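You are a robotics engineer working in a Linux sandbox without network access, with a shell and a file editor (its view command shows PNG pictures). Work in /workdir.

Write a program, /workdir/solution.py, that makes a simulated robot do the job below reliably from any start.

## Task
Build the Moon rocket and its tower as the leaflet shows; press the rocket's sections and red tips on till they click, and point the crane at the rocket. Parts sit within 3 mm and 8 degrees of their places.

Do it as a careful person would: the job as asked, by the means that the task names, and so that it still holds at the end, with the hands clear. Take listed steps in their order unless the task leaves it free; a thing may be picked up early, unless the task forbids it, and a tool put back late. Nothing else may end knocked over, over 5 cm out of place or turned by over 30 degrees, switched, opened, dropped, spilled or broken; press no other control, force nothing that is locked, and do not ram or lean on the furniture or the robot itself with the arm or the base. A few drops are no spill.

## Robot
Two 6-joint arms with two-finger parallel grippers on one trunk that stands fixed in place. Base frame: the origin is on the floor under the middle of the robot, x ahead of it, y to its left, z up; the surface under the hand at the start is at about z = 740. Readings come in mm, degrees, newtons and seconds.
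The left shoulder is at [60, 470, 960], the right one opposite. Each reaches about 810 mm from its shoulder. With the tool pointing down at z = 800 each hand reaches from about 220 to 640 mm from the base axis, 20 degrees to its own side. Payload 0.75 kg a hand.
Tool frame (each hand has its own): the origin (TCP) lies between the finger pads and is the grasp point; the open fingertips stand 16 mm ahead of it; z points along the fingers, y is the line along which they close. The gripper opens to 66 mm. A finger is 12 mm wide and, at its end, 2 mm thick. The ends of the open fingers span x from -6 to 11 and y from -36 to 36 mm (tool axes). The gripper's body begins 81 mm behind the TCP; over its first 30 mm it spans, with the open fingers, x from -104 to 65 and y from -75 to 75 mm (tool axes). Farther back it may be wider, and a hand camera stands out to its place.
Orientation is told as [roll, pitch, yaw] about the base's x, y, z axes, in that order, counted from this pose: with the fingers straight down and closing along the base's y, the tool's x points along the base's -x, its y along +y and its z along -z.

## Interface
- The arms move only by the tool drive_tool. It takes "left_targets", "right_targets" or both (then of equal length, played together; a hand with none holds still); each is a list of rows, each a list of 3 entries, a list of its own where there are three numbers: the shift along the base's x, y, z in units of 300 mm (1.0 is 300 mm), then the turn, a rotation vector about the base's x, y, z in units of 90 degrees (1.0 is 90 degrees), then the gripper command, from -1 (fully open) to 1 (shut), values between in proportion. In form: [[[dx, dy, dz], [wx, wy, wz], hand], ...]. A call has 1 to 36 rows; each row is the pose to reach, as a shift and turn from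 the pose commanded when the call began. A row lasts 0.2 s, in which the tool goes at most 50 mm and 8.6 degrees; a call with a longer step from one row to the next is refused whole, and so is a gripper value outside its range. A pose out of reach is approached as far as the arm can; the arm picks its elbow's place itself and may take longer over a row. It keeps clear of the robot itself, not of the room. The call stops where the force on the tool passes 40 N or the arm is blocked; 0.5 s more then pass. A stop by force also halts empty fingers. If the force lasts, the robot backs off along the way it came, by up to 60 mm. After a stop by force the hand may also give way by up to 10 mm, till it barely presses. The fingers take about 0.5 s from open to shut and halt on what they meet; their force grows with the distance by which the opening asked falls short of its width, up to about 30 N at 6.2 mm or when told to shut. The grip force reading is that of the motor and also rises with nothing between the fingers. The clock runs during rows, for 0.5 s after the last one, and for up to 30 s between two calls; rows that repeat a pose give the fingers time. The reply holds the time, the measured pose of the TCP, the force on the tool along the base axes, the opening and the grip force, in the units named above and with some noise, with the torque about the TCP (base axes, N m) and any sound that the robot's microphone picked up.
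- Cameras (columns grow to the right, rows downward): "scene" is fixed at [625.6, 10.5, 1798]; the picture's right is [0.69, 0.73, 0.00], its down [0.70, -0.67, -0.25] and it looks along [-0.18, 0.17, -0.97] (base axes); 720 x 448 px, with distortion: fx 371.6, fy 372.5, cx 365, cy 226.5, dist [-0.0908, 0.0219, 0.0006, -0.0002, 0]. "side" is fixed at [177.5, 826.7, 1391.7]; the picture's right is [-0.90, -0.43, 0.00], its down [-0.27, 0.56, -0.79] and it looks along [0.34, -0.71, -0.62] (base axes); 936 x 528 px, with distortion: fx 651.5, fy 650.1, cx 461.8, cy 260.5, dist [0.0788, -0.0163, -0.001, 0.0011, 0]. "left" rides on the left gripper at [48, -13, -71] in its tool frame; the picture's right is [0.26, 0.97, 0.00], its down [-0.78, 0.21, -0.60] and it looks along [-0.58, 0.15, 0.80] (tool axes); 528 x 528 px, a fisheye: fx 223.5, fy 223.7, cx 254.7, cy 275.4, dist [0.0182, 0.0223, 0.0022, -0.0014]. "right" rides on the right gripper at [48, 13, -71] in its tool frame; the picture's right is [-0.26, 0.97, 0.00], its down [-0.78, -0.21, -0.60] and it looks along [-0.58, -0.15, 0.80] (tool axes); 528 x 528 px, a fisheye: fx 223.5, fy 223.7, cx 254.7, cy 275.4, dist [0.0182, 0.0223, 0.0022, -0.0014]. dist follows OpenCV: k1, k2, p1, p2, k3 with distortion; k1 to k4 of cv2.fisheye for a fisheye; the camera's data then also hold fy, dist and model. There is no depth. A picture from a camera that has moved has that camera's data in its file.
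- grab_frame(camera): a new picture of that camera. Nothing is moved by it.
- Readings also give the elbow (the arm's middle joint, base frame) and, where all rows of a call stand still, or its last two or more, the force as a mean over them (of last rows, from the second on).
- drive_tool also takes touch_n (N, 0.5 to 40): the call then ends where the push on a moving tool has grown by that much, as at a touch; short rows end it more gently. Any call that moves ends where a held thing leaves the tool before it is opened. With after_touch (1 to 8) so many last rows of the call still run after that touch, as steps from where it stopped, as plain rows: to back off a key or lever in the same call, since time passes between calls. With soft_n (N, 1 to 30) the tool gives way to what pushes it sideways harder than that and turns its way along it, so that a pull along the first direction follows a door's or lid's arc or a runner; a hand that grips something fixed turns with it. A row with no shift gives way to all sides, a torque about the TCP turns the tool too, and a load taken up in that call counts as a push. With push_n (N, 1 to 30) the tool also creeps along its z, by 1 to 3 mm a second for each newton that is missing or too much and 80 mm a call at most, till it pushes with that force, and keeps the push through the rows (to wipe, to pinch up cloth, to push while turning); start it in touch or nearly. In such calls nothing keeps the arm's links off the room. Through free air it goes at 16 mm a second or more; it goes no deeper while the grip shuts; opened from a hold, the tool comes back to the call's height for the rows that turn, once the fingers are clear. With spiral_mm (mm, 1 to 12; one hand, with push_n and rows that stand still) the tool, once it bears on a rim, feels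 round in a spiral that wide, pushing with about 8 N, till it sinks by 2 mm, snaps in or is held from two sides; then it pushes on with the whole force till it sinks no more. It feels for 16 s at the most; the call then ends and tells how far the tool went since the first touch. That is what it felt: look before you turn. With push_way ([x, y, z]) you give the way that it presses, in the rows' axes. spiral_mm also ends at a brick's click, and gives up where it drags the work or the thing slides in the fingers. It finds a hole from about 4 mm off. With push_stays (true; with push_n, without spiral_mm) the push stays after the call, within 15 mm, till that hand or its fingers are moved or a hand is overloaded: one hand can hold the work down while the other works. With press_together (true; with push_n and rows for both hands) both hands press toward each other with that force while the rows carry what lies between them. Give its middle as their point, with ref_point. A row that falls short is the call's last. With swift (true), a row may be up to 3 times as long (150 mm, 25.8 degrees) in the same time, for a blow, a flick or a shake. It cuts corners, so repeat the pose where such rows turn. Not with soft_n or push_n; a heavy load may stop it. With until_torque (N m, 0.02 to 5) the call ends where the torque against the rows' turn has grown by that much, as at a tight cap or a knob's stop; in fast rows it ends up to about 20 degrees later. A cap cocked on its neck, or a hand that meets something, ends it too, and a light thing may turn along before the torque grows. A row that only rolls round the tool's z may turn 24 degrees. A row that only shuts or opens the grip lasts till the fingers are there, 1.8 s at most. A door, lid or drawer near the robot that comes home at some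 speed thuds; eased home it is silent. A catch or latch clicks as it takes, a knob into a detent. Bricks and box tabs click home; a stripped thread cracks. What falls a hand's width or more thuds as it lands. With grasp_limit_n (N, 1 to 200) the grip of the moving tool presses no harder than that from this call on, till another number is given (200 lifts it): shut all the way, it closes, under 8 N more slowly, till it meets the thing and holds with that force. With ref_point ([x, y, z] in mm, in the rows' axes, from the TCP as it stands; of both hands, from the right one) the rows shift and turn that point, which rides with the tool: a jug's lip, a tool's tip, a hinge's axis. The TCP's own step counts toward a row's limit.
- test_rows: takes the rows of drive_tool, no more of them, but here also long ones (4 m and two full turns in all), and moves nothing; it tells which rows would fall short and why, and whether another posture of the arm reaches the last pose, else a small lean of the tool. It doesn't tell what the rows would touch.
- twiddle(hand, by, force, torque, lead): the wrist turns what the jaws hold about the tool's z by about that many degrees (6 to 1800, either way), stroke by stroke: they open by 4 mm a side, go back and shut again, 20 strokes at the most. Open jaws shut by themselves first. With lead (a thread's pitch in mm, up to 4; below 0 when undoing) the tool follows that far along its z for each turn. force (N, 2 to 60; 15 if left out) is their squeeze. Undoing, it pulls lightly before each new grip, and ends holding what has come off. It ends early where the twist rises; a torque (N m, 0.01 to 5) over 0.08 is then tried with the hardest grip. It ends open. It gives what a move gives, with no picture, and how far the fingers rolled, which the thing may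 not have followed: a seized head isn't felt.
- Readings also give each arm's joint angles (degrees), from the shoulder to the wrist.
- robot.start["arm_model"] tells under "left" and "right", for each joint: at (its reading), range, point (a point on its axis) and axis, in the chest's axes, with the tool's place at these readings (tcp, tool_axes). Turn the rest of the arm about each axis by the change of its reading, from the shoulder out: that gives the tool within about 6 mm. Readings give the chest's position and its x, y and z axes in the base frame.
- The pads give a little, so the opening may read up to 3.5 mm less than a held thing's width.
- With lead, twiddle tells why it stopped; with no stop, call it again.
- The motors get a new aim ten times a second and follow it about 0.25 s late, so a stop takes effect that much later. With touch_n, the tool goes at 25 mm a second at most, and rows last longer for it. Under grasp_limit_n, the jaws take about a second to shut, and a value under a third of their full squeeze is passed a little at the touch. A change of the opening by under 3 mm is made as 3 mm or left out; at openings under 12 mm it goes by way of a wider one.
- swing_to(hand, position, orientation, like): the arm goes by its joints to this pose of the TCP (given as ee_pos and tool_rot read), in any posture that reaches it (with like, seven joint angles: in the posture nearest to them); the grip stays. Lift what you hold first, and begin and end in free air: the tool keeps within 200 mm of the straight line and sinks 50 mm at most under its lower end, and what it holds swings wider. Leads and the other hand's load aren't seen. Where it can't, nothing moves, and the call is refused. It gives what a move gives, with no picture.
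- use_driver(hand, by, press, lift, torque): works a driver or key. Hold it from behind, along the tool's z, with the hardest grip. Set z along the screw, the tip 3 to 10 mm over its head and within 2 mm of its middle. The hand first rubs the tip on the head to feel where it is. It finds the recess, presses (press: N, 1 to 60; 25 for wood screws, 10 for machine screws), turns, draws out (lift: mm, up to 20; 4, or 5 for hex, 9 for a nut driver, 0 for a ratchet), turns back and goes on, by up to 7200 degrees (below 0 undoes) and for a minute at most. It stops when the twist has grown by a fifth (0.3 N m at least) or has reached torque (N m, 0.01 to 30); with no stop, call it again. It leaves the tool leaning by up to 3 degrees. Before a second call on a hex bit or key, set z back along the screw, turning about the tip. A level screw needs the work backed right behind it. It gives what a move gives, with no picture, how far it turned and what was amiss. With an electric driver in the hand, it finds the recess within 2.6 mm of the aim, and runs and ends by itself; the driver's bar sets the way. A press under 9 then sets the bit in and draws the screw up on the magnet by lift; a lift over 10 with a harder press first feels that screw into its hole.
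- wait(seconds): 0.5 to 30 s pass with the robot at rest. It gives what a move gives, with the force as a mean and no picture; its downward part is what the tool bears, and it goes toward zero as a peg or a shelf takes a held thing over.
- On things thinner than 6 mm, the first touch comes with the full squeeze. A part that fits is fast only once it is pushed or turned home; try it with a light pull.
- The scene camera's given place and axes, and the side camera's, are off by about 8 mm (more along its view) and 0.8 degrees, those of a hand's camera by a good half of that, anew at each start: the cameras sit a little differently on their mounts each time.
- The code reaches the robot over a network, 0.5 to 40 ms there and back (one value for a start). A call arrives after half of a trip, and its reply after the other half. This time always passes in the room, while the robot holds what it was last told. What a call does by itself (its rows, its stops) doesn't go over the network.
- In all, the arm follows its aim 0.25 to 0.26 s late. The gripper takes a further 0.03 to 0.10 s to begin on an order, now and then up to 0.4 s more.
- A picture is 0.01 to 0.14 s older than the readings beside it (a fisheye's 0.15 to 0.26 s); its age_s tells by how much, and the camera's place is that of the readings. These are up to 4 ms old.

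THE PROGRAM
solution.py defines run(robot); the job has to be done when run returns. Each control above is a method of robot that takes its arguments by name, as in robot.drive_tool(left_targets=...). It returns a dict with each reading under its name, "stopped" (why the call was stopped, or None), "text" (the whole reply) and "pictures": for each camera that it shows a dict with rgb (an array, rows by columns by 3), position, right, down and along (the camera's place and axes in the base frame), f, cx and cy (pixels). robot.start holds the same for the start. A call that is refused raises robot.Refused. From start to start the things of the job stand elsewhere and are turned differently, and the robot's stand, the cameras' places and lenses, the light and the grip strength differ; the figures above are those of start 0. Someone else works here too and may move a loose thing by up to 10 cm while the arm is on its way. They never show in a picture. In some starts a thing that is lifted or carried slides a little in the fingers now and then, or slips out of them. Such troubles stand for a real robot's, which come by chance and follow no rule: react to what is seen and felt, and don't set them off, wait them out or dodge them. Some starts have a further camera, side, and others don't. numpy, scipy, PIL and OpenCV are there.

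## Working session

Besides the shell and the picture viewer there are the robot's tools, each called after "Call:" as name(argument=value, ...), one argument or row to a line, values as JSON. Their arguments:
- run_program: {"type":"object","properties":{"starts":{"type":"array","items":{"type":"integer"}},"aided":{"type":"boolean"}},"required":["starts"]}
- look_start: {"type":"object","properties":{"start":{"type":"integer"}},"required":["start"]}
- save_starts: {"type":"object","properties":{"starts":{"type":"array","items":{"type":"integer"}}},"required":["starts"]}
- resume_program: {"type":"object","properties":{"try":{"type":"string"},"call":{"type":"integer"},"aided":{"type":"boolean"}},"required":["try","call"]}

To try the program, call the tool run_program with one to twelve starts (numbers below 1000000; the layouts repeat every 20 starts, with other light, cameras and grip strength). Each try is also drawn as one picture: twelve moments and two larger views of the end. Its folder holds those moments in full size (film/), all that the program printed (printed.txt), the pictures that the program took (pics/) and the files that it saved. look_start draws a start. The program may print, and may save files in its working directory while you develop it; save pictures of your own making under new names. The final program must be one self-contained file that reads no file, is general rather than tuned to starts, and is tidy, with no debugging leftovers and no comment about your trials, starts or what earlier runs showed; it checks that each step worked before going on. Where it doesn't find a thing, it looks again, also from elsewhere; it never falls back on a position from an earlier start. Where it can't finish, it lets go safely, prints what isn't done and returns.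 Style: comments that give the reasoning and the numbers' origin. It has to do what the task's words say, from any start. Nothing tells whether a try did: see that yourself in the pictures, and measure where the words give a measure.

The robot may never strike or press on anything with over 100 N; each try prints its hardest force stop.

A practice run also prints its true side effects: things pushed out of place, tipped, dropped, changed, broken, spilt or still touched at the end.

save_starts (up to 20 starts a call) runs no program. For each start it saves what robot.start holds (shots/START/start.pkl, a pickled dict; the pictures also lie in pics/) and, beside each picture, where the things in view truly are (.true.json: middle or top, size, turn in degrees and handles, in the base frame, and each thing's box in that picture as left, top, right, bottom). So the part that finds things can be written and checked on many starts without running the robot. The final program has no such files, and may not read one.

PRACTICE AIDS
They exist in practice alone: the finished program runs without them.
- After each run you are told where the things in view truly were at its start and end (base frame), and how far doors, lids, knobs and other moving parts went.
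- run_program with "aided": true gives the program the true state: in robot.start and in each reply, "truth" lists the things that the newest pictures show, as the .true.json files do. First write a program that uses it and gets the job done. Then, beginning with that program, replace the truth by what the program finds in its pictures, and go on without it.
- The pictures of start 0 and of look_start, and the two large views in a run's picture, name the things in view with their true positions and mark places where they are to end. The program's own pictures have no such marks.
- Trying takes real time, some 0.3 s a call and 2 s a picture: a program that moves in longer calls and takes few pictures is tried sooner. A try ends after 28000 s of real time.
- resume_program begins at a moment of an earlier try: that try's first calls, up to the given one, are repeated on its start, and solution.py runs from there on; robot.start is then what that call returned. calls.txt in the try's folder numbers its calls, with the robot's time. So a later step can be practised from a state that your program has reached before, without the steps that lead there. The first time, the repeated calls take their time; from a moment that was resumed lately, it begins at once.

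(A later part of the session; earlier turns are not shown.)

```bash
cd /workdir && cat src/h_find.py src/j_survey.py
```

```text
# ------------------------------------------------------------------ finding things

HUE_PLANE = np.array([(1, -1, 0) / np.sqrt(2), (1, 1, -2) / np.sqrt(6)]).T  # the two directions across grey


class Evidence:
    """For every other pixel of a picture: how much better each paint explains it than the known things do."""

    def __init__(self, picture, grounds, others, former=()):
        """grounds are what things stand on, and former such grounds as have been moved a little."""
        self.picture, self.eye = picture, picture.T[:3, 3]
        colour = cv2.resize(picture.rgb, None, fx=0.5, fy=0.5, interpolation=cv2.INTER_AREA)
        self.size = colour.shape[:2]
        pixels = lattice((0.5, 0.5), picture.rgb.shape[1::-1], 2)
        self.rays = picture.rays(pixels)
        self.depth, index, _, self.paint = cast(grounds, self.eye, self.rays)
        self.paint[index < 0] = PAINT["wood"]
        # The hand is modelled only roughly, so a wide border round it is left out.
        hand = (cast(picture.fingers, self.eye, self.rays)[1] >= 0).reshape(self.size).astype(np.uint8)
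        self.valid = picture.shows(pixels) & (cv2.dilate(hand, np.ones((9, 9))).ravel() == 0)
        colour, spots = colour.reshape(-1, 3), (self.eye + self.depth[:, None] * self.rays)[:, :2]
        near = self.valid & np.all((spots > WORK_AREA[0]) & (spots < WORK_AREA[1]), axis=1)
        near &= cast(former, self.eye, self.rays)[1] < 0
        logs, level = np.log(colour + 6), colour.mean(1)
        misses = logs - PAINT_LOG[self.paint]
        # A colour that is clipped has lost its hue, and a table that is mostly near to that is bleached all over.
        telling, table = near & (colour.max(1) < 248), near & (index < 0)
        if (table & (colour.max(1) > 235)).sum() > table.sum() / 2 and (telling & ~table).sum() > 500:
            telling &= ~table
        # Floor and leaflet may outweigh the table, but their hues are twice as far from it as any camera's tint.
        tint = self.commonest(misses[telling], from_grey=True)
        # What neither of two paints explains says nothing for either of them, hence the floor.
        self.likelihood = np.array([np.maximum(self.judge(logs - tint, level, paint), -1).astype(np.float16)
                                    for paint in range(len(PAINTS))])
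        # A ground also explains whatever has its own commonest colour, however much glare has changed that.
        for paint in np.flatnonzero(np.bincount(self.paint[near]) > 500):
            own = self.judge(logs - self.commonest(misses[near & (self.paint == paint)]), level, paint)
            self.likelihood[paint] = np.maximum(self.likelihood[paint], own)
        self.explain(others)

    @staticmethod
    def commonest(misses, from_grey=False):
        """The peak among differences of colour that is nearest to their median, or to a grey as bright as that."""
        tint = np.median(misses, 0) if len(misses) else np.zeros(3)
        tint = np.full(3, tint.mean()) if from_grey else tint
        for _ in range(8):
            weight = np.exp(-(norm((misses - tint) @ HUE_PLANE) / 0.065) ** 2 - ((misses - tint).mean(1) / 0.5) ** 2)
            tint = tint + weight @ (misses - tint) / (weight.sum() + 1)
        return tint

    def judge(self, logs, level, paint):
        """A paint's log likelihood. Its hue may be bleached, or tinted by the ground; shade may darken it."""
        slack, miss = PAINT_SLACK[paint], logs - PAINT_LOG[paint]
        own = 0.2 * np.sqrt(slack) * PAINT_LOG[paint] @ HUE_PLANE
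        tint = 0.12 * slack * (PAINT_LOG @ HUE_PLANE)[self.paint]
        x, y = (miss @ HUE_PLANE - tint * (slack > 1.3)).T
        noise, brighter = (0.04 + 2 / (level + 6)) ** 2, miss.mean(1)
        a, b, c = (own[i] * own[j] + tint[:, i] * tint[:, j] + noise * (i == j) for i, j in ((0, 0), (0, 1), (1, 1)))
        return -0.5 * ((c * x * x - 2 * b * x * y + a * y * y) / (a * c - b * b) + np.log(a * c - b * b)
                       + (brighter / np.where(brighter > 0, 0.25 * slack, 0.6)) ** 2)

    def explain(self, bodies):
        """Takes more things as known."""
        depth, index, _, paint = cast(bodies, self.eye, self.rays)
        front = (index >= 0) & (depth < self.depth)
        self.depth[front], self.paint[front] = depth[front], paint[front]
        self.known = self.likelihood[self.paint, np.arange(len(self.paint))].astype(np.float32)
        self.valid &= self.paint != PAINT["unknown"]

    def weigh(self, points, paints, normals=None):
        """The gains at points, and the pixels that a square millimetre there covers (none where it is hidden)."""
        sight = self.eye - points
        distance = norm(sight)
        cell = np.clip(self.picture.project(points) / 2, 0, np.array(self.size[::-1]) - 1).astype(int)
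        at = cell[..., 1] * self.size[1] + cell[..., 0]
        facing = 1 if normals is None else np.maximum((sight * normals).sum(-1), 0) / distance
        visible = (distance < self.depth[at] + 12) & self.valid[at]
        gain = np.clip(self.likelihood[paints, at] - self.known[at], -3, 3) / 3
        return gain, facing * (self.picture.focal / distance) ** 2 * visible


class Finder:
    """Looks for things of one shape: first by their colours at every pose, then by their edges at the best few."""

    def __init__(self, name, shape, headings, period=None):
        self.name, self.shape, self.random = name, shape, np.random.default_rng(0)
        # Lines drawn at random meet a surface evenly, so their entry points are a fair sample of it.
        body, hits = Body(name, shape, shift(z=TABLE_Z + 40 * shape.radius) @ shift(*-shape.middle)), []
        for way in unit(self.random.normal(size=(80, 3))):
            eye = apply(body.T, shape.middle) + 20 * shape.radius * way
            across = unit(np.cross(way, self.random.normal(size=(30, 3)))) * np.sqrt(self.random.random((30, 1)))
            rays = unit(across / 20 - way)
            depth, index, normal, paint = cast([body], eye, rays)
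            hits += list(np.c_[apply(inverse(body.T), eye + depth[:, None] * rays), normal, paint][index >= 0])
        hits = self.random.permutation(hits)[:400]
        self.points, self.normals, self.paints = hits[:, :3], hits[:, 3:6], hits[:, 6].astype(int)
        grid = self.random.uniform(shape.low, shape.high, (4000, 3))
        self.centre = grid[shape.distance(grid) < 0].mean(0)
        self.headings, self.rests = headings, self.toppled(period) if period else []

    def toppled(self, period):
        """The other ways to rest on a floor: those where tipping by 10 degrees either way would lift the centre.

        What falls over doesn't end up balanced with its centre much higher than it could be."""
        corners = np.vstack([solid.corners for solid in self.shape.solids]) - self.centre
        angles, rests = np.arange(0, 360, 2), []
        for axis in "yx" if period == 360 else "y":
            heights = np.array([-apply(turn(axis, angle), corners)[:, 2].min() for angle in angles])
            lowest = np.min([np.roll(heights, k) for k in range(-5, 6)], axis=0)
            for angle, height in zip(angles[heights == lowest], heights[heights == lowest]):
                if 0 < angle < (360 if period == 360 else 181) and (axis, angle) != ("x", 180):
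                    rests.append((height, shift(z=height) @ turn(axis, angle) @ shift(*-self.centre)))
        return [rest for height, rest in rests if height < 1.6 * min(height for height, _ in rests)]

    def weigh(self, views, poses, count=None):
        """The gains and weights (pose x surface point) in one view after another."""
        axes = np.swapaxes(poses[:, :3, :3], 1, 2)
        points, normals = self.points[:count] @ axes + poses[:, None, :3, 3], self.normals[:count] @ axes
        return (view.weigh(points, self.paints[:count], normals) for view in views)

    def scores(self, views, poses, count=None):
        return np.concatenate([sum(gain * weight for gain, weight in self.weigh(views, batch, count)).mean(1)
                               for batch in np.array_split(poses, 1 + len(poses) // 200)])

    def candidates(self, views, spots, rests, headings):
        """Scores and poses for a centre over any of the spots (x, y, floor): a few turns at each of the best places."""
        poses, paints = [], np.flatnonzero(np.bincount(self.paints) > len(self.paints) / 8)
        for rest in rests:
            weighed = [view.weigh(spots + (0, 0, apply(rest, self.centre)[2]), paints[:, None]) for view in views]
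            promise = sum(gain.max(0) * weight for gain, weight in weighed)
            turned = np.array([turn("z", angle) @ rest for angle in headings])
            poses += [shift(*spot) @ turned for spot in spots[np.argsort(-promise)[:800 // len(rests)]]]
        poses = np.concatenate(poses)
        poses, found = poses[np.argsort(-self.scores(views, poses, 50))], []
        for _ in range(4):
            centres = poses[:, :2, :3] @ self.centre + poses[:, :2, 3]
            here = norm(centres - centres[:1]) < 0.8 * self.shape.radius
            rivals, poses = poses[here][:400], poses[~here]
            rivals = rivals[np.argsort(-self.scores(views, rivals))] if len(rivals) else rivals
            for _ in range(4):
                if len(rivals):
                    found.append(self.polish(views, rivals[0]))
                    cos = ((rivals[:, :3, :3] * rivals[0, :3, :3]).sum((1, 2)) - 1) / 2
                    rivals = rivals[cos < np.cos(np.radians(20))]
        return found

    def polish(self, views, T):
        for size in 0.1 * self.shape.radius * np.array([1, 0.5, 0.25]):
            middle = shift(*apply(T, self.centre))
            steps = self.random.normal(size=(40, 3)) * (size, size, 40 * size / self.shape.radius)
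            steps[0] = 0
            poses = np.array([middle @ upright(x, y, 0, yaw) @ inverse(middle) @ T for x, y, yaw in steps])
            scores = self.scores(views, poses)
            T = poses[scores.argmax()]
        return scores.max(), T

    def verify(self, views, T, others):
        """Fits a candidate to the four clearest views of it; returns it, and the share of its edges borne out."""
        body, clearness = Body(self.name, self.shape, T), [weight.sum() for _, weight in self.weigh(views, T[None])]
        pictures = [views[k].picture for k in np.argsort(clearness)[-4:]]
        free = {body: resting_spread(body, 0.05 * self.shape.radius + 1.5)}
        # Colours place a thing to about a tenth of its size, which for the leaflet is many pixels.
        reach, guesses = ((26, 9, 3), 1500) if self.shape.radius > 200 else ((9, 4, 3), 300)
        share, count = Fit(pictures, others + [body], [body], free, reach=reach, guesses=guesses).seen(body)
        return body, share * count / (count + 10)

    def apart(self, body, others):
        """Whether a find isn't inside another thing."""
        core = apply(body.T, (self.points[:40] + self.centre) / 2)
        return all((other.distance(core) < 0.5).mean() < 0.4 for other in others)

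    def find(self, views, spots, others, hints=()):
        """The likeliest thing (or None), and the share of its edges borne out. hints are poses to try in any case."""
        best, top = (0.0, None, 0.0), None
        # Most things stand, so that is tried first and gets the benefit of the doubt.
        standing, lying = ([shift(*-self.centre[:2])], self.headings, 0.08), (self.rests, range(0, 360, ROUND), 0)
        for rests, headings, bonus in standing, lying:
            found = self.candidates(views, spots, rests, headings) if rests and best[2] < 0.8 else []
            for score, T in sorted((each for each in found if each[0] > 0), key=lambda each: -each[0]):
                # The merit counts the colours' evidence and the edges'; a true thing shows 90 % of its edges at most.
                merit = bonus + 0.5 * np.log(score / (top or score))
                if merit + 0.9 > best[0]:
                    body, share = self.verify(views, T, others)
                    if self.apart(body, others):
                        best, top = max(best, (merit + share, body, share), key=lambda result: result[0]), top or score
        hinted = [self.verify(views, T, others) for T in hints]
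        return max([best[1:]] + [find for find in hinted if self.apart(find[0], others)], key=lambda find: find[1])


def resting_spread(part, doubt):
    """How a part that rests on something flat may be off: in place and heading, and a little in lean if it lies."""
    middle = part.T @ shift(*part.shape.middle)
    lean, heading = 1.5 * doubt if lies(part) else 0, doubt * min(80 / part.shape.radius, 2.5)
    free = spread_about(shift(*middle[:3, 3]), part.T, doubt, doubt, 0.1 * lean, lean, lean, heading)
    if part.name == "fin" and not lean:  # its holder lets it lean by some 10 degrees either way
        free = np.c_[free, spread_about(part.T, part.T, 0, 0, 0, 2 * doubt)]
    return free
# ------------------------------------------------------------------ getting about, and keeping track

class Mishap(Exception):
    """A step didn't work out; it may be tried again."""


class Surveyor(Rig):
    """Knows where everything is: the landmarks, the loose parts and what must not be touched.

    Whatever a picture fails to show at its place goes into lost, to be searched for."""

    # Large parts are looked for first, so that their pixels aren't taken for small ones.
    KIT = ["first", "second", "tail", "tower", "tower", "booster", "booster", "ring", "third", "crane", "tip", "tip",
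           "fin", "fin", "fin", "fin", "capsule", "escape"]
    # The share of its edges that a thing must show. True things mostly show 60 % or more, wrong places under 40 %.
    SURE, FOUND, MISSED = 0.6, 0.5, 0.35
    PLENTY = 100  # points on the pad's edges; fewer may all be on one straight edge, and fit anywhere along it
    # Heights, headings and tilts of the hand for seeing a spot from several sides.
    VIEWS = (210, 0, 10), (185, -40, 10), (185, 40, 10), (165, 0, -10)

    def __init__(self, robot):
        super().__init__(robot)
        self.outlines = {arm: Outline(arm) for arm in self.arms}
        self.obstacles = [Body("stand", stand_shape(), np.eye(4))]
        self.pad, self.trays, self.loose, self.lost, self.parked = None, [], [], [], set()
        self.bumps = []  # bodies that mark where the floor isn't flat
        self.finders = {name: Finder(name, kind.shape, range(0, kind.period, ROUND), kind.period)
                        for name, kind in KINDS.items()}
        for name, shape, headings in (("leaflet", leaflet_shape(), range(-45, 46, ROUND)),  # it faces its reader
                                      ("green tray", tray_shape("green"), range(0, 180, ROUND)),
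                                      ("blue tray", tray_shape("blue"), range(0, 180, ROUND)),
                                      ("pad", pad_shape(), range(0, 360, ROUND))):
            self.finders[name] = Finder(name, shape, headings)
< truncated lines 231-298 >
... well."""
        share, count = self.shown(fit, body)
        return (count < self.PLENTY or share < self.SURE) if body in self.lost else (count > 40 and share < self.MISSED)

    def look(self, picture, free=None, reach=(9, 3), guesses=300, without=()):
        """Fits the arm, the landmarks and the free things to a picture of a hand.

        A tray that doesn't fit is just left out, since each part on it is looked for by itself."""
        free, covariance = free or {}, self.covariance.copy()
        fixed = [body for body in self.things if body not in [*self.loose, *free] and not any(map(body.rides, without))]
        fit = self.fit(picture, fixed + list(free), free, reach, guesses)
        share, count = self.shown(fit, self.pad)
        if self.pad in fixed and share < self.SURE and count >= self.PLENTY:  # a wider search catches it after a nudge
            fit.undo()
            self.loosen(self.pad, 8)
            fit = self.fit(picture, fixed + list(free), free, (max(reach[0], 30), 9, 3), max(guesses, 2000))
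            if self.shown(fit, self.pad)[0] < max(share + 0.15, self.SURE) or fit.seen(self.pad)[1] < self.PLENTY:
                fit.undo()
                self.covariance = covariance.copy()
                fit = self.fit(picture, fixed + list(free), free, reach, guesses)
        moved = [body for body in self.landmarks if body in fixed and self.missed(fit, body)]
        gone = self.pad in moved and (count >= self.PLENTY or self.pad in self.lost)
        self.lost = [body for body in self.lost if body not in fixed] + ([self.pad] if gone else [])
        if not moved:
            self.accept(fit)
            return fit
        fit.undo()
        self.covariance = covariance
        return self.look(picture, free, reach, guesses, [*without, *moved])

    def check_on_others(self, picture, but):
        """Refines the loose parts that a picture shows from near by, and notes those that have gone."""
        for part in self.loose:
            if part not in [but, *self.lost] and norm(part.T[:3, 3] - picture.T[:3, 3]) < 260:
                fit = Fit([picture], self.things, [part], {part: resting_spread(part, 1.5)}, reach=(8, 3), guesses=100)
                if self.missed(fit, part):  # from so near, a part that is only some mm off needs a wider search
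                    fit.undo()
                    fit = Fit([picture], self.things, [part], {part: resting_spread(part, 4)}, None, (24, 8, 3), 600)
                    self.lost += [part] if fit.seen(part)[0] < self.SURE else []
                if fit.seen(part)[0] < 0.7 or fit.seen(part)[1] < 40:
                    fit.undo()

    def scout(self, arm, point, views=VIEWS, reach=(12, 4), guesses=500, without=()):
        """Pictures of a spot from several sides. Each stays put beside the nearest landmark as that is refined."""
        pictures = []
        for view in views:
            if self.view(arm, point, *view):
                pictures.append(self.shoot(arm))
                self.look(pictures[-1], None, reach, guesses, without)
                pictures[-1].freeze(min(self.landmarks, key=lambda body: norm(body.T[:2, 3] - point[:2])))
        return pictures

    # -------------------------------------------------------------- finding

    def spots(self, spacing, middle=None, radius=np.inf):
        """Where a thing may rest (x, y, floor): anywhere within reach, or near some point."""
        grid = lattice(*WORK_AREA, spacing)
        grid = grid if middle is None else grid[norm(grid - middle[:2]) < radius]
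        return np.c_[grid, floor_under(self.landmarks, grid)[0]]

    def settle_on_floor(self, part):
        """Makes a loose part ride on the tray or pad that it rests on, and lifts it if a fit has sunk it into that."""
        middle = apply(part.T, part.shape.middle)[None, :2]
        part.attach(next((body for body in self.landmarks if floor_under([body], middle)[0] > TABLE_Z), None))
        sunk = floor_under(self.landmarks, middle)[0][0] - apply(part.T, KINDS[part.name].skin)[:, 2].min()
        part.T = shift(z=max(sunk, 0) * lies(part)) @ part.T

    def far_views(self):
        """Pictures of the table, best first: from the fixed cameras with the arms parked, then with the arms elsewhere
        since they may hide things, and at last from a raised hand."""
        cameras = [camera for camera in ("scene", "side") if camera in self.robot.start["pictures"]]
        postures = [(arm, np.array([450, arm.side * y])) for y in (250, 0, -200) for arm in self.arms]
        for arm, point in [(None, None)] * 2 + postures:
            if arm is None or self.view(arm, point, 300, 0, 10):
                yield from (Picture(self.robot.grab_frame(camera=camera)["pictures"][camera]) for camera in cameras)
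        yield from (self.shoot(arm) for arm, point in postures if self.view(arm, point, 300, 0, 10))

    def find_landmarks(self):
        """Finds the leaflet, the trays and the pad. A fair find counts only once a few pictures have shown no better."""
        found, stand, sources = {}, self.obstacles[:1], {}
        shares = dict.fromkeys(("leaflet", "green tray", "blue tray", "pad"), 0.0)
        spots = np.insert(lattice((200, -650), (900, 650), 14), 2, TABLE_Z, axis=1)
        for number, picture in enumerate(self.far_views()):
            picture.freeze()
            enough = 0.75 if number < 3 else self.SURE
            known = stand + [found[name] for name in found if shares[name] > enough]
            view = Evidence(picture, [], known)
            for name in (name for name in shares if shares[name] <= enough):
                where = spots[spots[:, 0] > 480] if name == "leaflet" else spots  # it stands behind the rest
                body, share = self.finders[name].find([view], where, known)
                if share > max(shares[name], self.SURE):
                    found[name], shares[name], sources[name] = body, share, picture
                    known.append(body)
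                    view.explain([body])
            if min(shares.values()) > enough:
                break
        else:
            raise Mishap("the leaflet, the trays and the pad weren't all found")
        self.obstacles[1:] = [found["leaflet"]]
        self.pad, self.trays = found["pad"], [found["green tray"], found["blue tray"]]
        self.begin_with([*self.trays, self.pad])
        self.loose, self.lost = [], []
        for name in ("green tray", "blue tray"):  # another camera is off in another way
            self.loosen(found[name], 0 if sources[name] is sources["pad"] else 12)

    def align(self, pictures):
        """Makes the trays and some pictures agree, since parts are told by how they differ from their ground."""
        play = spread(1.5, 1.5, 1.5, 0.3, 0.3, 0.3)
        for picture in pictures:
            picture.freeze()
        for tray in self.trays:
            near = [picture for picture in pictures if norm(picture.T[:2, 3] - tray.T[:2, 3]) < 230]
            free = {tray: spread(10, 10, yaw=3), **dict.fromkeys(near, play)}
            fit = Fit(near, self.things, [tray], free, reach=(30, 9, 3), guesses=2000)
            if self.missed(fit, tray):
                fit.undo()
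                self.relocate(tray, near)
            self.loosen(tray, 2)
        for picture in pictures:
            Fit([picture], self.things, self.landmarks, {picture: play}, reach=(8, 3), guesses=100)

    def adopt(self, part):
        self.things.append(part)
        self.loose.append(part)

    def find_parts(self, names, pictures, spots, faint, former=()):
        """Looks for loose parts at spots in pictures of the hands; returns the names of those not found for sure.

        Doubtful finds are added to faint, each with the share of its edges that it shows.
        former are the lost parts as they were last seen, since one that was missed may still be there."""
        others = self.obstacles + [body for body in self.things if body not in self.landmarks]
        views, missing = [Evidence(picture, self.landmarks, others) for picture in pictures], list(names)
        # A find that is faint or lies may be a piece of another part, so it has to wait till those are accounted for.
        for choosy, name in itertools.product((True, False), names):
            if not views or name not in missing:
                continue
            hints = [part.T for part in former if part.name == name]
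            part, share = self.finders[name].find(views, spots, self.things, hints)
            if share < self.FOUND or choosy and (share < KINDS[name].sure or lies(part)):
                continue
            self.settle_on_floor(part)
            if share < KINDS[name].sure:
                faint.append((share, part))
                continue
            missing.remove(name)
            self.adopt(part)
            for view in views:
                view.explain([part])
                # Each part that is found also pins the pictures down better for the smaller ones to come.
                play = spread(0.7, 0.7, 0.7, 0.15, 0.15, 0.15)
                Fit([view.picture], self.things, self.things, {view.picture: play}, reach=(3,))
        return missing

    def search(self, names, near, faint=(), former=()):
        """Looks for parts round a point, then round the landmarks, then all over the table.

        A doubtful find is first looked at from near by; it counts only if no better one shows anywhere."""
        faint, done = list(faint), []
        wider = [body.T[:2, 3] for body in self.landmarks] + list(lattice((320, -480), (700, 500), 240))
        points = [near[:2]] + sorted(wider, key=lambda point: norm(point - near[:2]))
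        while names and points:
            leads = [part.T[:2, 3] for _, part in sorted(faint, key=lambda find: -find[0])[:3] if part.name in names]
            leads = [lead for lead in leads if all(norm(lead - point) > 50 for point in done)]
            done.append(leads[0] if leads else points.pop(0))
            pictures = self.scout(self.nearest_arm(done[-1]), done[-1])
            self.align(pictures)
            names = self.find_parts(names, pictures, self.spots(4, done[-1], 180), faint, former)
        for _, part in sorted(faint, key=lambda find: -find[0]):
            if part.name in names and all(norm((part.T - other.T)[:2, 3]) > 20 for other in self.loose):
                names.remove(part.name)
                self.adopt(part)
        if names:
            raise Mishap(f"the {names[0]} is nowhere to be seen")

    def calibrate(self, arm):
        """Learns an arm's errors roughly. Till then its readings and the landmarks may together be 45 px off.

        So wide a search can go astray, so it counts only if the pad then fits well; the trays just lead the way."""
        for view in (240, 0, 10), (210, 35, 25), (210, -35, 20), (290, 0, 0), (180, 0, 30):
            if self.view(arm, self.pad.T[:3, 3], *view) and arm.find_mount(picture := self.shoot(arm)):
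                fit = self.fit(picture, self.landmarks, None, (48, 20, 9, 4), 4000)
                share, count = fit.seen(self.pad)
                if share > self.SURE and count >= self.PLENTY:
                    self.accept(fit)
                    for tray in self.trays:
                        self.loosen(tray, 5)
                    return
                fit.undo()
        raise Mishap(f"the {arm.hand} hand can't make out its fingers or the pad")

    def survey(self):
        """Finds all loose parts anew. While nothing is built, the landmarks and the arms' errors are found anew too."""
        built, pictures = self.built(), []
        if not built:
            for arm in self.arms:
                self.park(arm)
            self.find_landmarks()
        # The arm that sees the pad from nearer goes first, which leaves less in doubt for the other.
        for arm in sorted(self.arms, key=lambda arm: arm is not self.nearest_arm(self.pad.T[:3, 3])):
            if not built:
                self.calibrate(arm)
            # A far tray's plain edges are easily taken for others, so trays count only from near by.
            sides = (210, 35, 25), (210, -35, 20)
            pictures += self.scout(arm, self.pad.T[:3, 3], sides, (24, 9, 3), 2000, self.trays)
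            for tray, other in itertools.permutations(self.trays):
                if self.nearest_arm(tray.T[:3, 3]) is arm:
                    pictures += self.scout(arm, tray.T[:3, 3], self.VIEWS, (24, 9, 3), 2000, [other])
        self.things, self.loose, self.lost = self.landmarks + built, [], [self.pad] if self.pad in self.lost else []
        self.recover()
        self.align(pictures)
        spots, missing = self.spots(4), collections.Counter(self.KIT) - collections.Counter(part.name for part in built)
        spots, faint = spots[spots[:, 2] == TABLE_Z + TRAY_FLOOR], []
        self.search(self.find_parts(list(missing.elements()), pictures, spots, faint), self.trays[0].T[:3, 3], faint)
        if not built:  # the fins come in holders, whose low ribs stay on the tray
            self.bumps = [Body("holder", part.shape, part.T, part.parent) for part in self.loose if part.name == "fin"]

    def relocate(self, landmark, pictures):
        """Finds a tray or the pad that was moved, if it can; what stands on it goes along."""
        grounds = [body for body in self.landmarks if body is not landmark]
        others = [body for body in self.things + self.obstacles if not body.rides(landmark)]
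        views = [Evidence(picture, grounds, others, [landmark]) for picture in pictures]
        spots = self.spots(8, landmark.T[:3, 3], 140) * (1, 1, 0) + (0, 0, TABLE_Z)
        body, share = self.finders[landmark.name].find(views, spots, others) if views else (None, 0)
        if share > self.FOUND:
            # A tray looks the same either way round, and a shove doesn't turn it so far.
            landmark.T = upright(*body.T[:3, 3], yaw_of(landmark.T) + wrap(yaw_of(body.T) - yaw_of(landmark.T), 180))
            self.loosen(landmark, 3)
        return share > self.FOUND

    def recover(self):
        """Searches for whatever is lost. A part can be searched for only with empty hands."""
        if self.pad in self.lost:
            self.lost.remove(self.pad)  # it may show again from elsewhere
            middle = self.pad.T[:3, 3]
            pictures = self.scout(self.nearest_arm(middle), middle, ((260, 0, 10), (230, -40, 10), (230, 40, 10)))
            if self.pad in self.lost:
                if not self.relocate(self.pad, pictures):
                    raise Mishap("the pad isn't to be found")
                self.lost.remove(self.pad)
        parts = sorted(self.lost, key=lambda part: self.KIT.index(part.name))
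        if parts and not any(arm.held for arm in self.arms):
            for part in parts:
                for listed in (self.lost, self.loose, self.things):
                    listed.remove(part)
            self.search([part.name for part in parts], parts[0].T[:3, 3], (), parts)
```

```bash
cd /workdir && ls runs/051_start130018/pics | head -60 | tr '\n' ' '; cat rs.py; cat src/c_models.py
```

```text
000_left.json 000_left.png 000_right.json 000_right.png 000_scene.json 000_scene.png 000_side.json 000_side.png 007_scene.json 007_scene.png 010_left.json 010_left.png 013_left.json 013_left.png 016_left.json 016_left.png 018_left.json 018_left.png 021_left.json 021_left.png 024_left.json 024_left.png 026_left.json 026_left.png 031_right.json 031_right.png 033_right.json 033_right.png 036_right.json 036_right.png 038_right.json 038_right.png 041_right.json 041_right.png 044_right.json 044_right.png 046_right.json 046_right.png 049_right.json 049_right.png 051_right.json 051_right.png 054_right.json 054_right.png 056_right.json 056_right.png 060_left.json 060_left.png 062_left.json 062_left.png 065_left.json 065_left.png 067_left.json 067_left.png 070_left.json 070_left.png 072_left.json 072_left.png 074_left.json 074_left.png """replays recorded surveys offline: rs.py RUN.."""
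from off import *
import truth
V='-v' in sys.argv
def dd(d): return np.r_[d[:3],np.degrees(d[3:])]
class Fake:
    class Refused(Exception): pass
    def __init__(s,run):
        s.n=int(run.split('start')[1]); s.start=pickle.load(open(f'/workdir/shots/{s.n}/start.pkl','rb'))
        F=sorted([f for f in glob.glob(f'/workdir/runs/{run}/pics/*.json') if not f.endswith('true.json') and not f.split('/')[-1].startswith('000')],key=lambda f:int(f.split('/')[-1].split('_')[0]))
        s.scene=[f for f in F if 'scene' in f][0]; s.hand=[f for f in F if 'scene' not in f][:14]
    def data(s,f): return {**json.load(open(f)),'rgb':cv2.imread(f[:-5]+'.png')[...,::-1]}
    def grab_frame(s,camera): return {'pictures':{camera:s.start['pictures']['side'] if camera=='side' else s.data(s.scene if camera=='scene' else s.next)}}
class Stop(Exception): pass
class S(Builder):
    def take_command(s,arm): pass
    def park(s,arm): pass
    def travel(s,arm,goal):
        best=(1e9,None)
        for f in s.robot.hand:
            if arm.hand in f.split('/')[-1]:
                j=json.load(open(f)); T=Picture({**j,'rgb':np.zeros((2,2,3))}).read@inverse(arm.given_mount); d=gap(T,goal)
                best=min(best,(norm(d[:3])+200*norm(d[3:]),f))
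        if best[0]>70: raise Stop('no such picture %.0f'%best[0])
        s.robot.next=best[1]; s.forget(arm,300)
    def view(s,*a):
        try: return super().view(*a)
        except Stop as e:
            if V: print('   (no picture)')
            return False
    def search(s,names,near,faint=(),former=()): s.missing=list(names); s.faint=[(round(x,2),p.name) for x,p in faint]
    def look(s,pic,*a,**k):
        P=[x.T for x in s.landmarks]; T=pic.parent.T; f=super().look(pic,*a,**k)
        if V: print('  look',pic.parent.hand,*['%s %.2f/%d'%(x.name[0],*f.seen(x))+(' MOVED%s'%dd(gap(p,x.T))[[0,1,5]] if norm(gap(p,x.T))>2 else '') for x,p in zip(s.landmarks,P) if f.seen(x)[1]>10],'arm',dd(gap(T,pic.parent.T))[:3],'LOST' if s.lost else '')
        s.shares+= [(x.name[0],f.seen(x)[0]) for x in s.landmarks if f.seen(x)[1]>150]
        return f
_find=Finder.find
def find(f,views,*a):
    b,sh=_find(f,views,*a)
    if b: b.share=sh
    FOUND.append((f.name,sh)); return b,sh
Finder.find=find
NAMES={'first':'first','second':'second','tail':'tail','tower':'tower','booster':'booster','ring':'ring','third':'third','crane':'crane','fin':'fin','capsule':'capsule'}
def main(run):
    global FOUND; FOUND=[]
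    t=time.process_time(); r=Fake(run); b=S(r); b.missing=[]; b.shares=[]
    try: b.survey()
    except Mishap as e: print('MISHAP',e)
    TT=truth.things(r.n); out=[]; errs=[]
    for p in b.loose:
        c=[x for x in TT if p.name in x['name'] and not (p.name=='tower' and ('crane' in x['name'] or 'escape' in x['name']))]
        m=apply(p.T,p.shape.middle if p.name!='crane' else (24.7,0,15))
        e=min([(norm(m[:2]-x['centre'][:2]),tuple(m[:2]-x['centre'][:2])) for x in c])[1] if c else None
        if e is not None: errs.append(e)
        p.e=e
    mean=np.median(errs,0) if errs else 0
    for p in b.loose:
        bad=p.e is not None and norm(np.array(p.e)-mean)>9
        out.append('%s%02.0f%s%s'%(p.name[:3],100*p.share,'L' if lies(p) else '','(BAD %.0f)'%norm(np.array(p.e)-mean) if bad else ''))
    sh=lambda k:'%s %.2f/%.2f'%(k,np.min([s for n,s in b.shares if n==k] or [0]),np.mean([s for n,s in b.shares if n==k] or [0]))
    print(run,sh('p'),sh('g'),sh('b'),'off',np.round(mean,1),'cpu %.0f'%(time.process_time()-t),'\n   ',*out,'MISSING %s'%[(n,round(s,2)) for n,s in FOUND if n in b.missing and s<b.FOUND] if b.missing else '',getattr(b,'faint','') or '',flush=True)
    return b
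ALL='016_start21 016_start22 016_start23 016_start25 028_start26 028_start27 028_start43 028_start45 032_start48 032_start49 032_start50 032_start51 033_start60 033_start64 033_start70 033_start72'.split()
if __name__=='__main__':
    A=[a for a in sys.argv[1:] if a!='-v']
    for run in (ALL[::2] if A==['a'] else ALL[1::2] if A==['b'] else [r for r in ALL if r[-2:] in A] or A): main(run)
# ------------------------------------------------------------------ the kit
# Dimensions are measured from pictures of the kit. A part's origin is the middle of its foot.

TABLE_Z, TRAY_FLOOR, PAD_TOP = 740.0, 4.0, 22.0
WORK_AREA = (200.0, -650.0), (800.0, 650.0)  # the corners of what the arms can reach of the table
ROCKET_X, TOWER_X, BOOSTER_OFFSET = 40.0, -75.0, 44.5  # along the pad's length
FIN_RADIUS = 41.2  # from the rocket's axis to the middle of a fin whose rail is in its slot


def round_peg(z0, z1, radius, bevel=0.8):
    return lathe((z0, radius), (z1 - bevel, radius, "white"), (z1, radius - bevel, "white"))


def square_peg(z0, z1, half, paint, place=np.eye(4)):
    rings = (half, z0), (half, z1 - 1), (half - 1, z1)
    return Hull(apply(place, [(a * r, b * r, z) for a in (-1, 1) for b in (-1, 1) for r, z in rings]), paint)


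def pad_shape():
    z = PAD_TOP
    solids = [box(-114, 114, -74.3, 74.3, 0, z, "slate", "grey"), Cone(z, z + 0.02, 36.7, 36.7, "slate", x=ROCKET_X),
              Hull(apply(upright(ROCKET_X, 0, z, 45), box(-9.1, 9.1, -9.1, 9.1, 0, 9.9, "white").corners), "white"),
              box(TOWER_X - 7, TOWER_X + 7, -7, 7, z, z + 11.9, "white")]
    solids += [Cone(z, z + 11.9, 5.9, 5.9, "white", x=ROCKET_X + side * BOOSTER_OFFSET) for side in (-1, 1)]
    lines = [(*circle(ROCKET_X, 0, z, 65.8), YELLOW_LINE)]
    lines += [(*segment((k * 230 / 12, -71, z), (k * 230 / 12, 71, z), 4), DARK_LINE) for k in range(-5, 6)]
    lines += [(*segment((-111, k * 150 / 8, z), (111, k * 150 / 8, z), 4), DARK_LINE) for k in range(-3, 4)]
    return Shape(solids, lines, doubt=0.25)


def tray_shape(paint):
    solids = [box(-136, 136, -106, 106, 0.6, TRAY_FLOOR, paint)]
    for yaw, (out, along) in zip((0, 90, 180, 270), ((140, 110), (110, 140)) * 2):
        rim = (out - 0.6, 0.5), (out - 0.2, 8.6), (out - 3.5, 8.6), (out - 5, 0.5)
        corners = [(x, side * (along - 11), z) for x, z in rim for side in (-1, 1)]
        solids.append(Hull(apply(turn("z", yaw), corners), paint))
    return Shape(solids, rounded=True, doubt=0.7)


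def leaflet_shape():
    """A card that faces its -x and leans back by 30 degrees over its foot plate."""
    card = [(x + thick, y, z) for x, z in ((0, 0), (151, 262)) for y in (-211, 211) for thick in (0, 2)]
    return Shape([Hull(card, "white"), box(2, 148, -211, 211, 0, 2, "white")], rounded=True, doubt=2.0)


def stand_shape():
    """The plate that both arms are bolted to."""
    return Shape([box(-400, 185, -650, 650, 700, 835, "unknown")])


def tail_shape():
    """The four T-slots are drawn as dark inlays."""
    solids = lathe((0, 30.1), (32.2, 30.1, "mirror"), (34.2, 28.1, "mirror", "white")) + round_peg(34.2, 43.1, 12.1)
    profile = (18.4, 0), (30.12, 0), (30.12, 32.2), (28.1, 34.22), (18.4, 34.22)
    neck = [(x, y, z) for y in (-2.33, 2.33) for x, z in profile]
    for yaw in (0, 90, 180, 270):
        solids += [box(13.8, 18.4, -4.3, 4.3, 33, 34.22, "slot", yaw=yaw), Hull(apply(turn("z", yaw), neck), "slot")]
    return Shape(solids)


def fin_shape():
    profile = (-23.1, 0), (27.1, 0), (27.1, 16.9), (5.2, 33.2), (-23.1, 33.2)
    plate = [(x, y, z) for y in (-1.9, 1.9) for x, z in profile]
    return Shape([Hull(plate, "red"), box(-27.1, -23.1, -3.9, 3.9, 0, 33.2, "red")])


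def tower_shape():
    return Shape([box(-13.2, 13.2, -13.2, 13.2, z0, z1, paint)
                  for z0, z1, paint in ((0, 14, "red"), (14, 97.3, "lattice"), (97.3, 100.2, "red"))]
                 + [square_peg(100.2, 112, 6.9, "red")])


def crane_shape():
    return Shape([box(-13, 13, -13, 13, 0, 29.8, "yellow"), box(-29.9, -13, -8.8, 8.8, 14.4, 28.5, "grey"),
                  box(13, 79.3, -4.2, 4.2, 20.4, 29, "yellow")])


def finger_shapes(side):
    """The blade and the knuckle of a finger, from its inner face at the tip; side is the sign of its y."""
    def blade(z):
        back = 16 - z
        return [(x, side * y, z) for x in (7.4 + 0.198 * back, -2.4 - 0.354 * back)
                for y in (0.25 + 0.095 * back, 2.2 + 0.428 * back)]

    knuckle = [(x, side * y, z) for y in (5.5, 31)
               for x, z in ((19, -37), (29, -43), (31, -53), (26, -63), (22, -85), (-26, -85), (-30, -54), (10, -54))]
    return Shape([Hull(blade(16) + blade(-55), "hand")], rounded=True), Shape([Hull(knuckle, "hand")])


FINGERS = {side: finger_shapes(side) for side in (-1, 1)}
# The outline of the last 12 mm of a blade, seen along the line of closing.
FINGER_END = np.array([(x, 0, z) for points, _ in FINGERS[1][0].solids[0].creases for x, _, z in points if z > 4])
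RAIL = Shape([box(-35, 20, -80, 80, -103, -74, "hand")])  # what the fingers slide on
SHAPES = {
    "tail": tail_shape(),
    "fin": fin_shape(),
    "first": Shape(lathe((0, 25.1), (75.7, 25.1, "white"), (80.4, 25.1, "mirror", "white"))
                   + round_peg(80.4, 89.3, 11.9)),
    "booster": Shape(lathe((0, 13), (12.6, 13, "mirror"), (99.1, 13, "white")) + round_peg(99.1, 106.9, 7),
                     [(*circle(0, 0, z, 13), DARK_LINE) for z in (35.6, 59.7, 83.8)]),
    "tip": Shape(lathe((0, 12.9), *((z, r, "red") for z, r in ((7.8, 12.9), (12.7, 12.55), (17.6, 11.5), (22.4, 9.6),
                                                                (26.3, 7.6), (29.7, 5.2), (33.6, 1)))), rounded=True),
    "ring": Shape(lathe((0, 25.1), (16.2, 25.1, "black", "slate")) + round_peg(16.2, 25.2, 12.1)),
    "second": Shape(lathe((0, 25.1), (8.6, 25.1, "white"), (13.2, 25.1, "orange"), (44.4, 25.1, "white"),
                          (56.6, 17.6, "white")) + round_peg(56.6, 65.4, 9)),
    "third": Shape(lathe((0, 17.5), (7, 17.5, "black"), (28.1, 17.5, "white"), (39.6, 12.6, "white"))
                   + round_peg(39.6, 47.4, 7), [(*circle(0, 0, 25.9, 17.5), DARK_LINE)]),
    "capsule": Shape(lathe((0, 12.5), (17.6, 12.5, "mirror"), (27.3, 7.4, "mirror", "steel"))
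                     + round_peg(27.3, 33.9, 3.7, 0.5)),
    "escape": Shape(lathe((0, 7.4), (11.2, 7.4, "orange"))
                    + lathe((11.2, 5.8), (23.9, 5.8, "white"), (32.5, 1.2, "orange"))),
    "tower": tower_shape(),
    "crane": crane_shape(),
}
```

```bash
cd /workdir && python - <<'E'
import cv2,numpy as np
R='runs/051_start130018/pics/'
ims=[cv2.imread(R+f) for f in ['038_right.png','041_right.png','044_right.png','046_right.png']]
ims=[cv2.resize(i[20:350,90:440],None,fx=2,fy=2,interpolation=cv2.INTER_CUBIC) for i in ims]
cv2.imwrite('v/a.png',np.vstack([np.hstack(ims[:2]),np.hstack(ims[2:])]))
E
```

```text
(no output)
```

View /workdir/v/a.png

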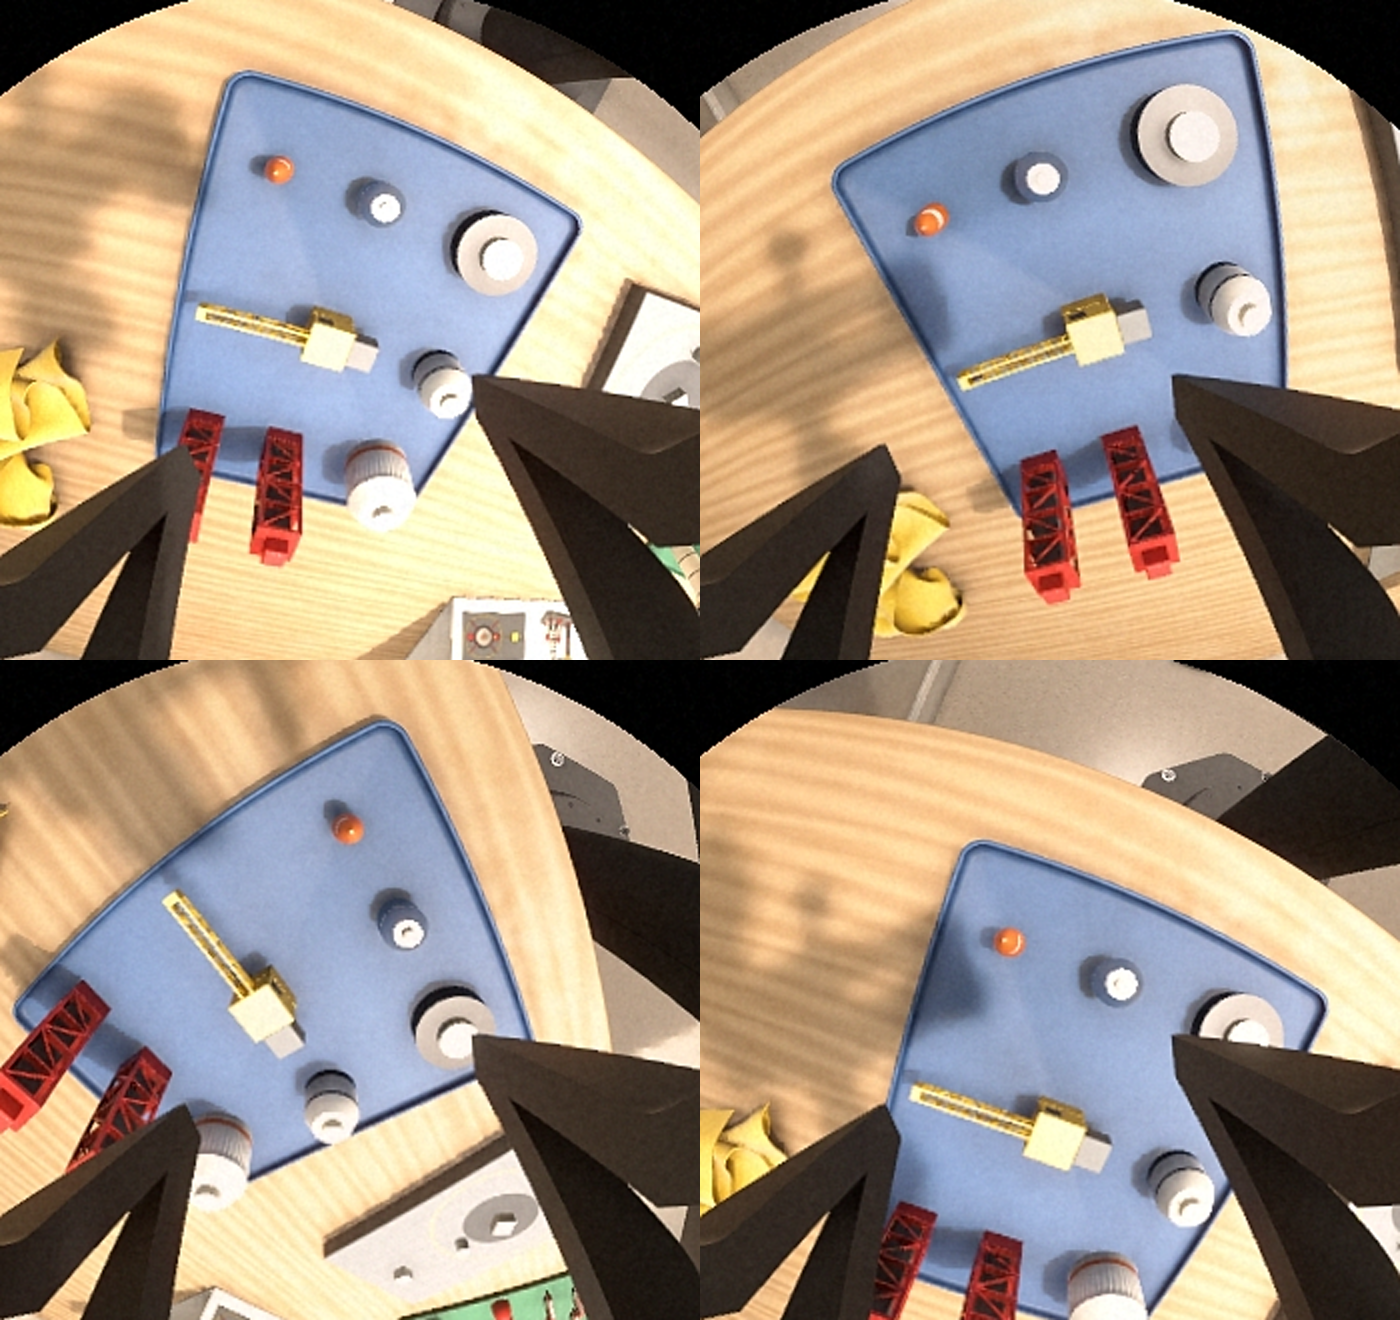

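Call:
save_starts(
  starts=[130018,140019],
)

```text
shots/130018: start.pkl, pics/000_scene.true.json, pics/000_right.true.json, pics/000_left.true.json, pics/000_side.true.json
shots/140019: start.pkl, pics/000_scene.true.json, pics/000_right.true.json, pics/000_left.true.json, pics/000_side.true.json
```

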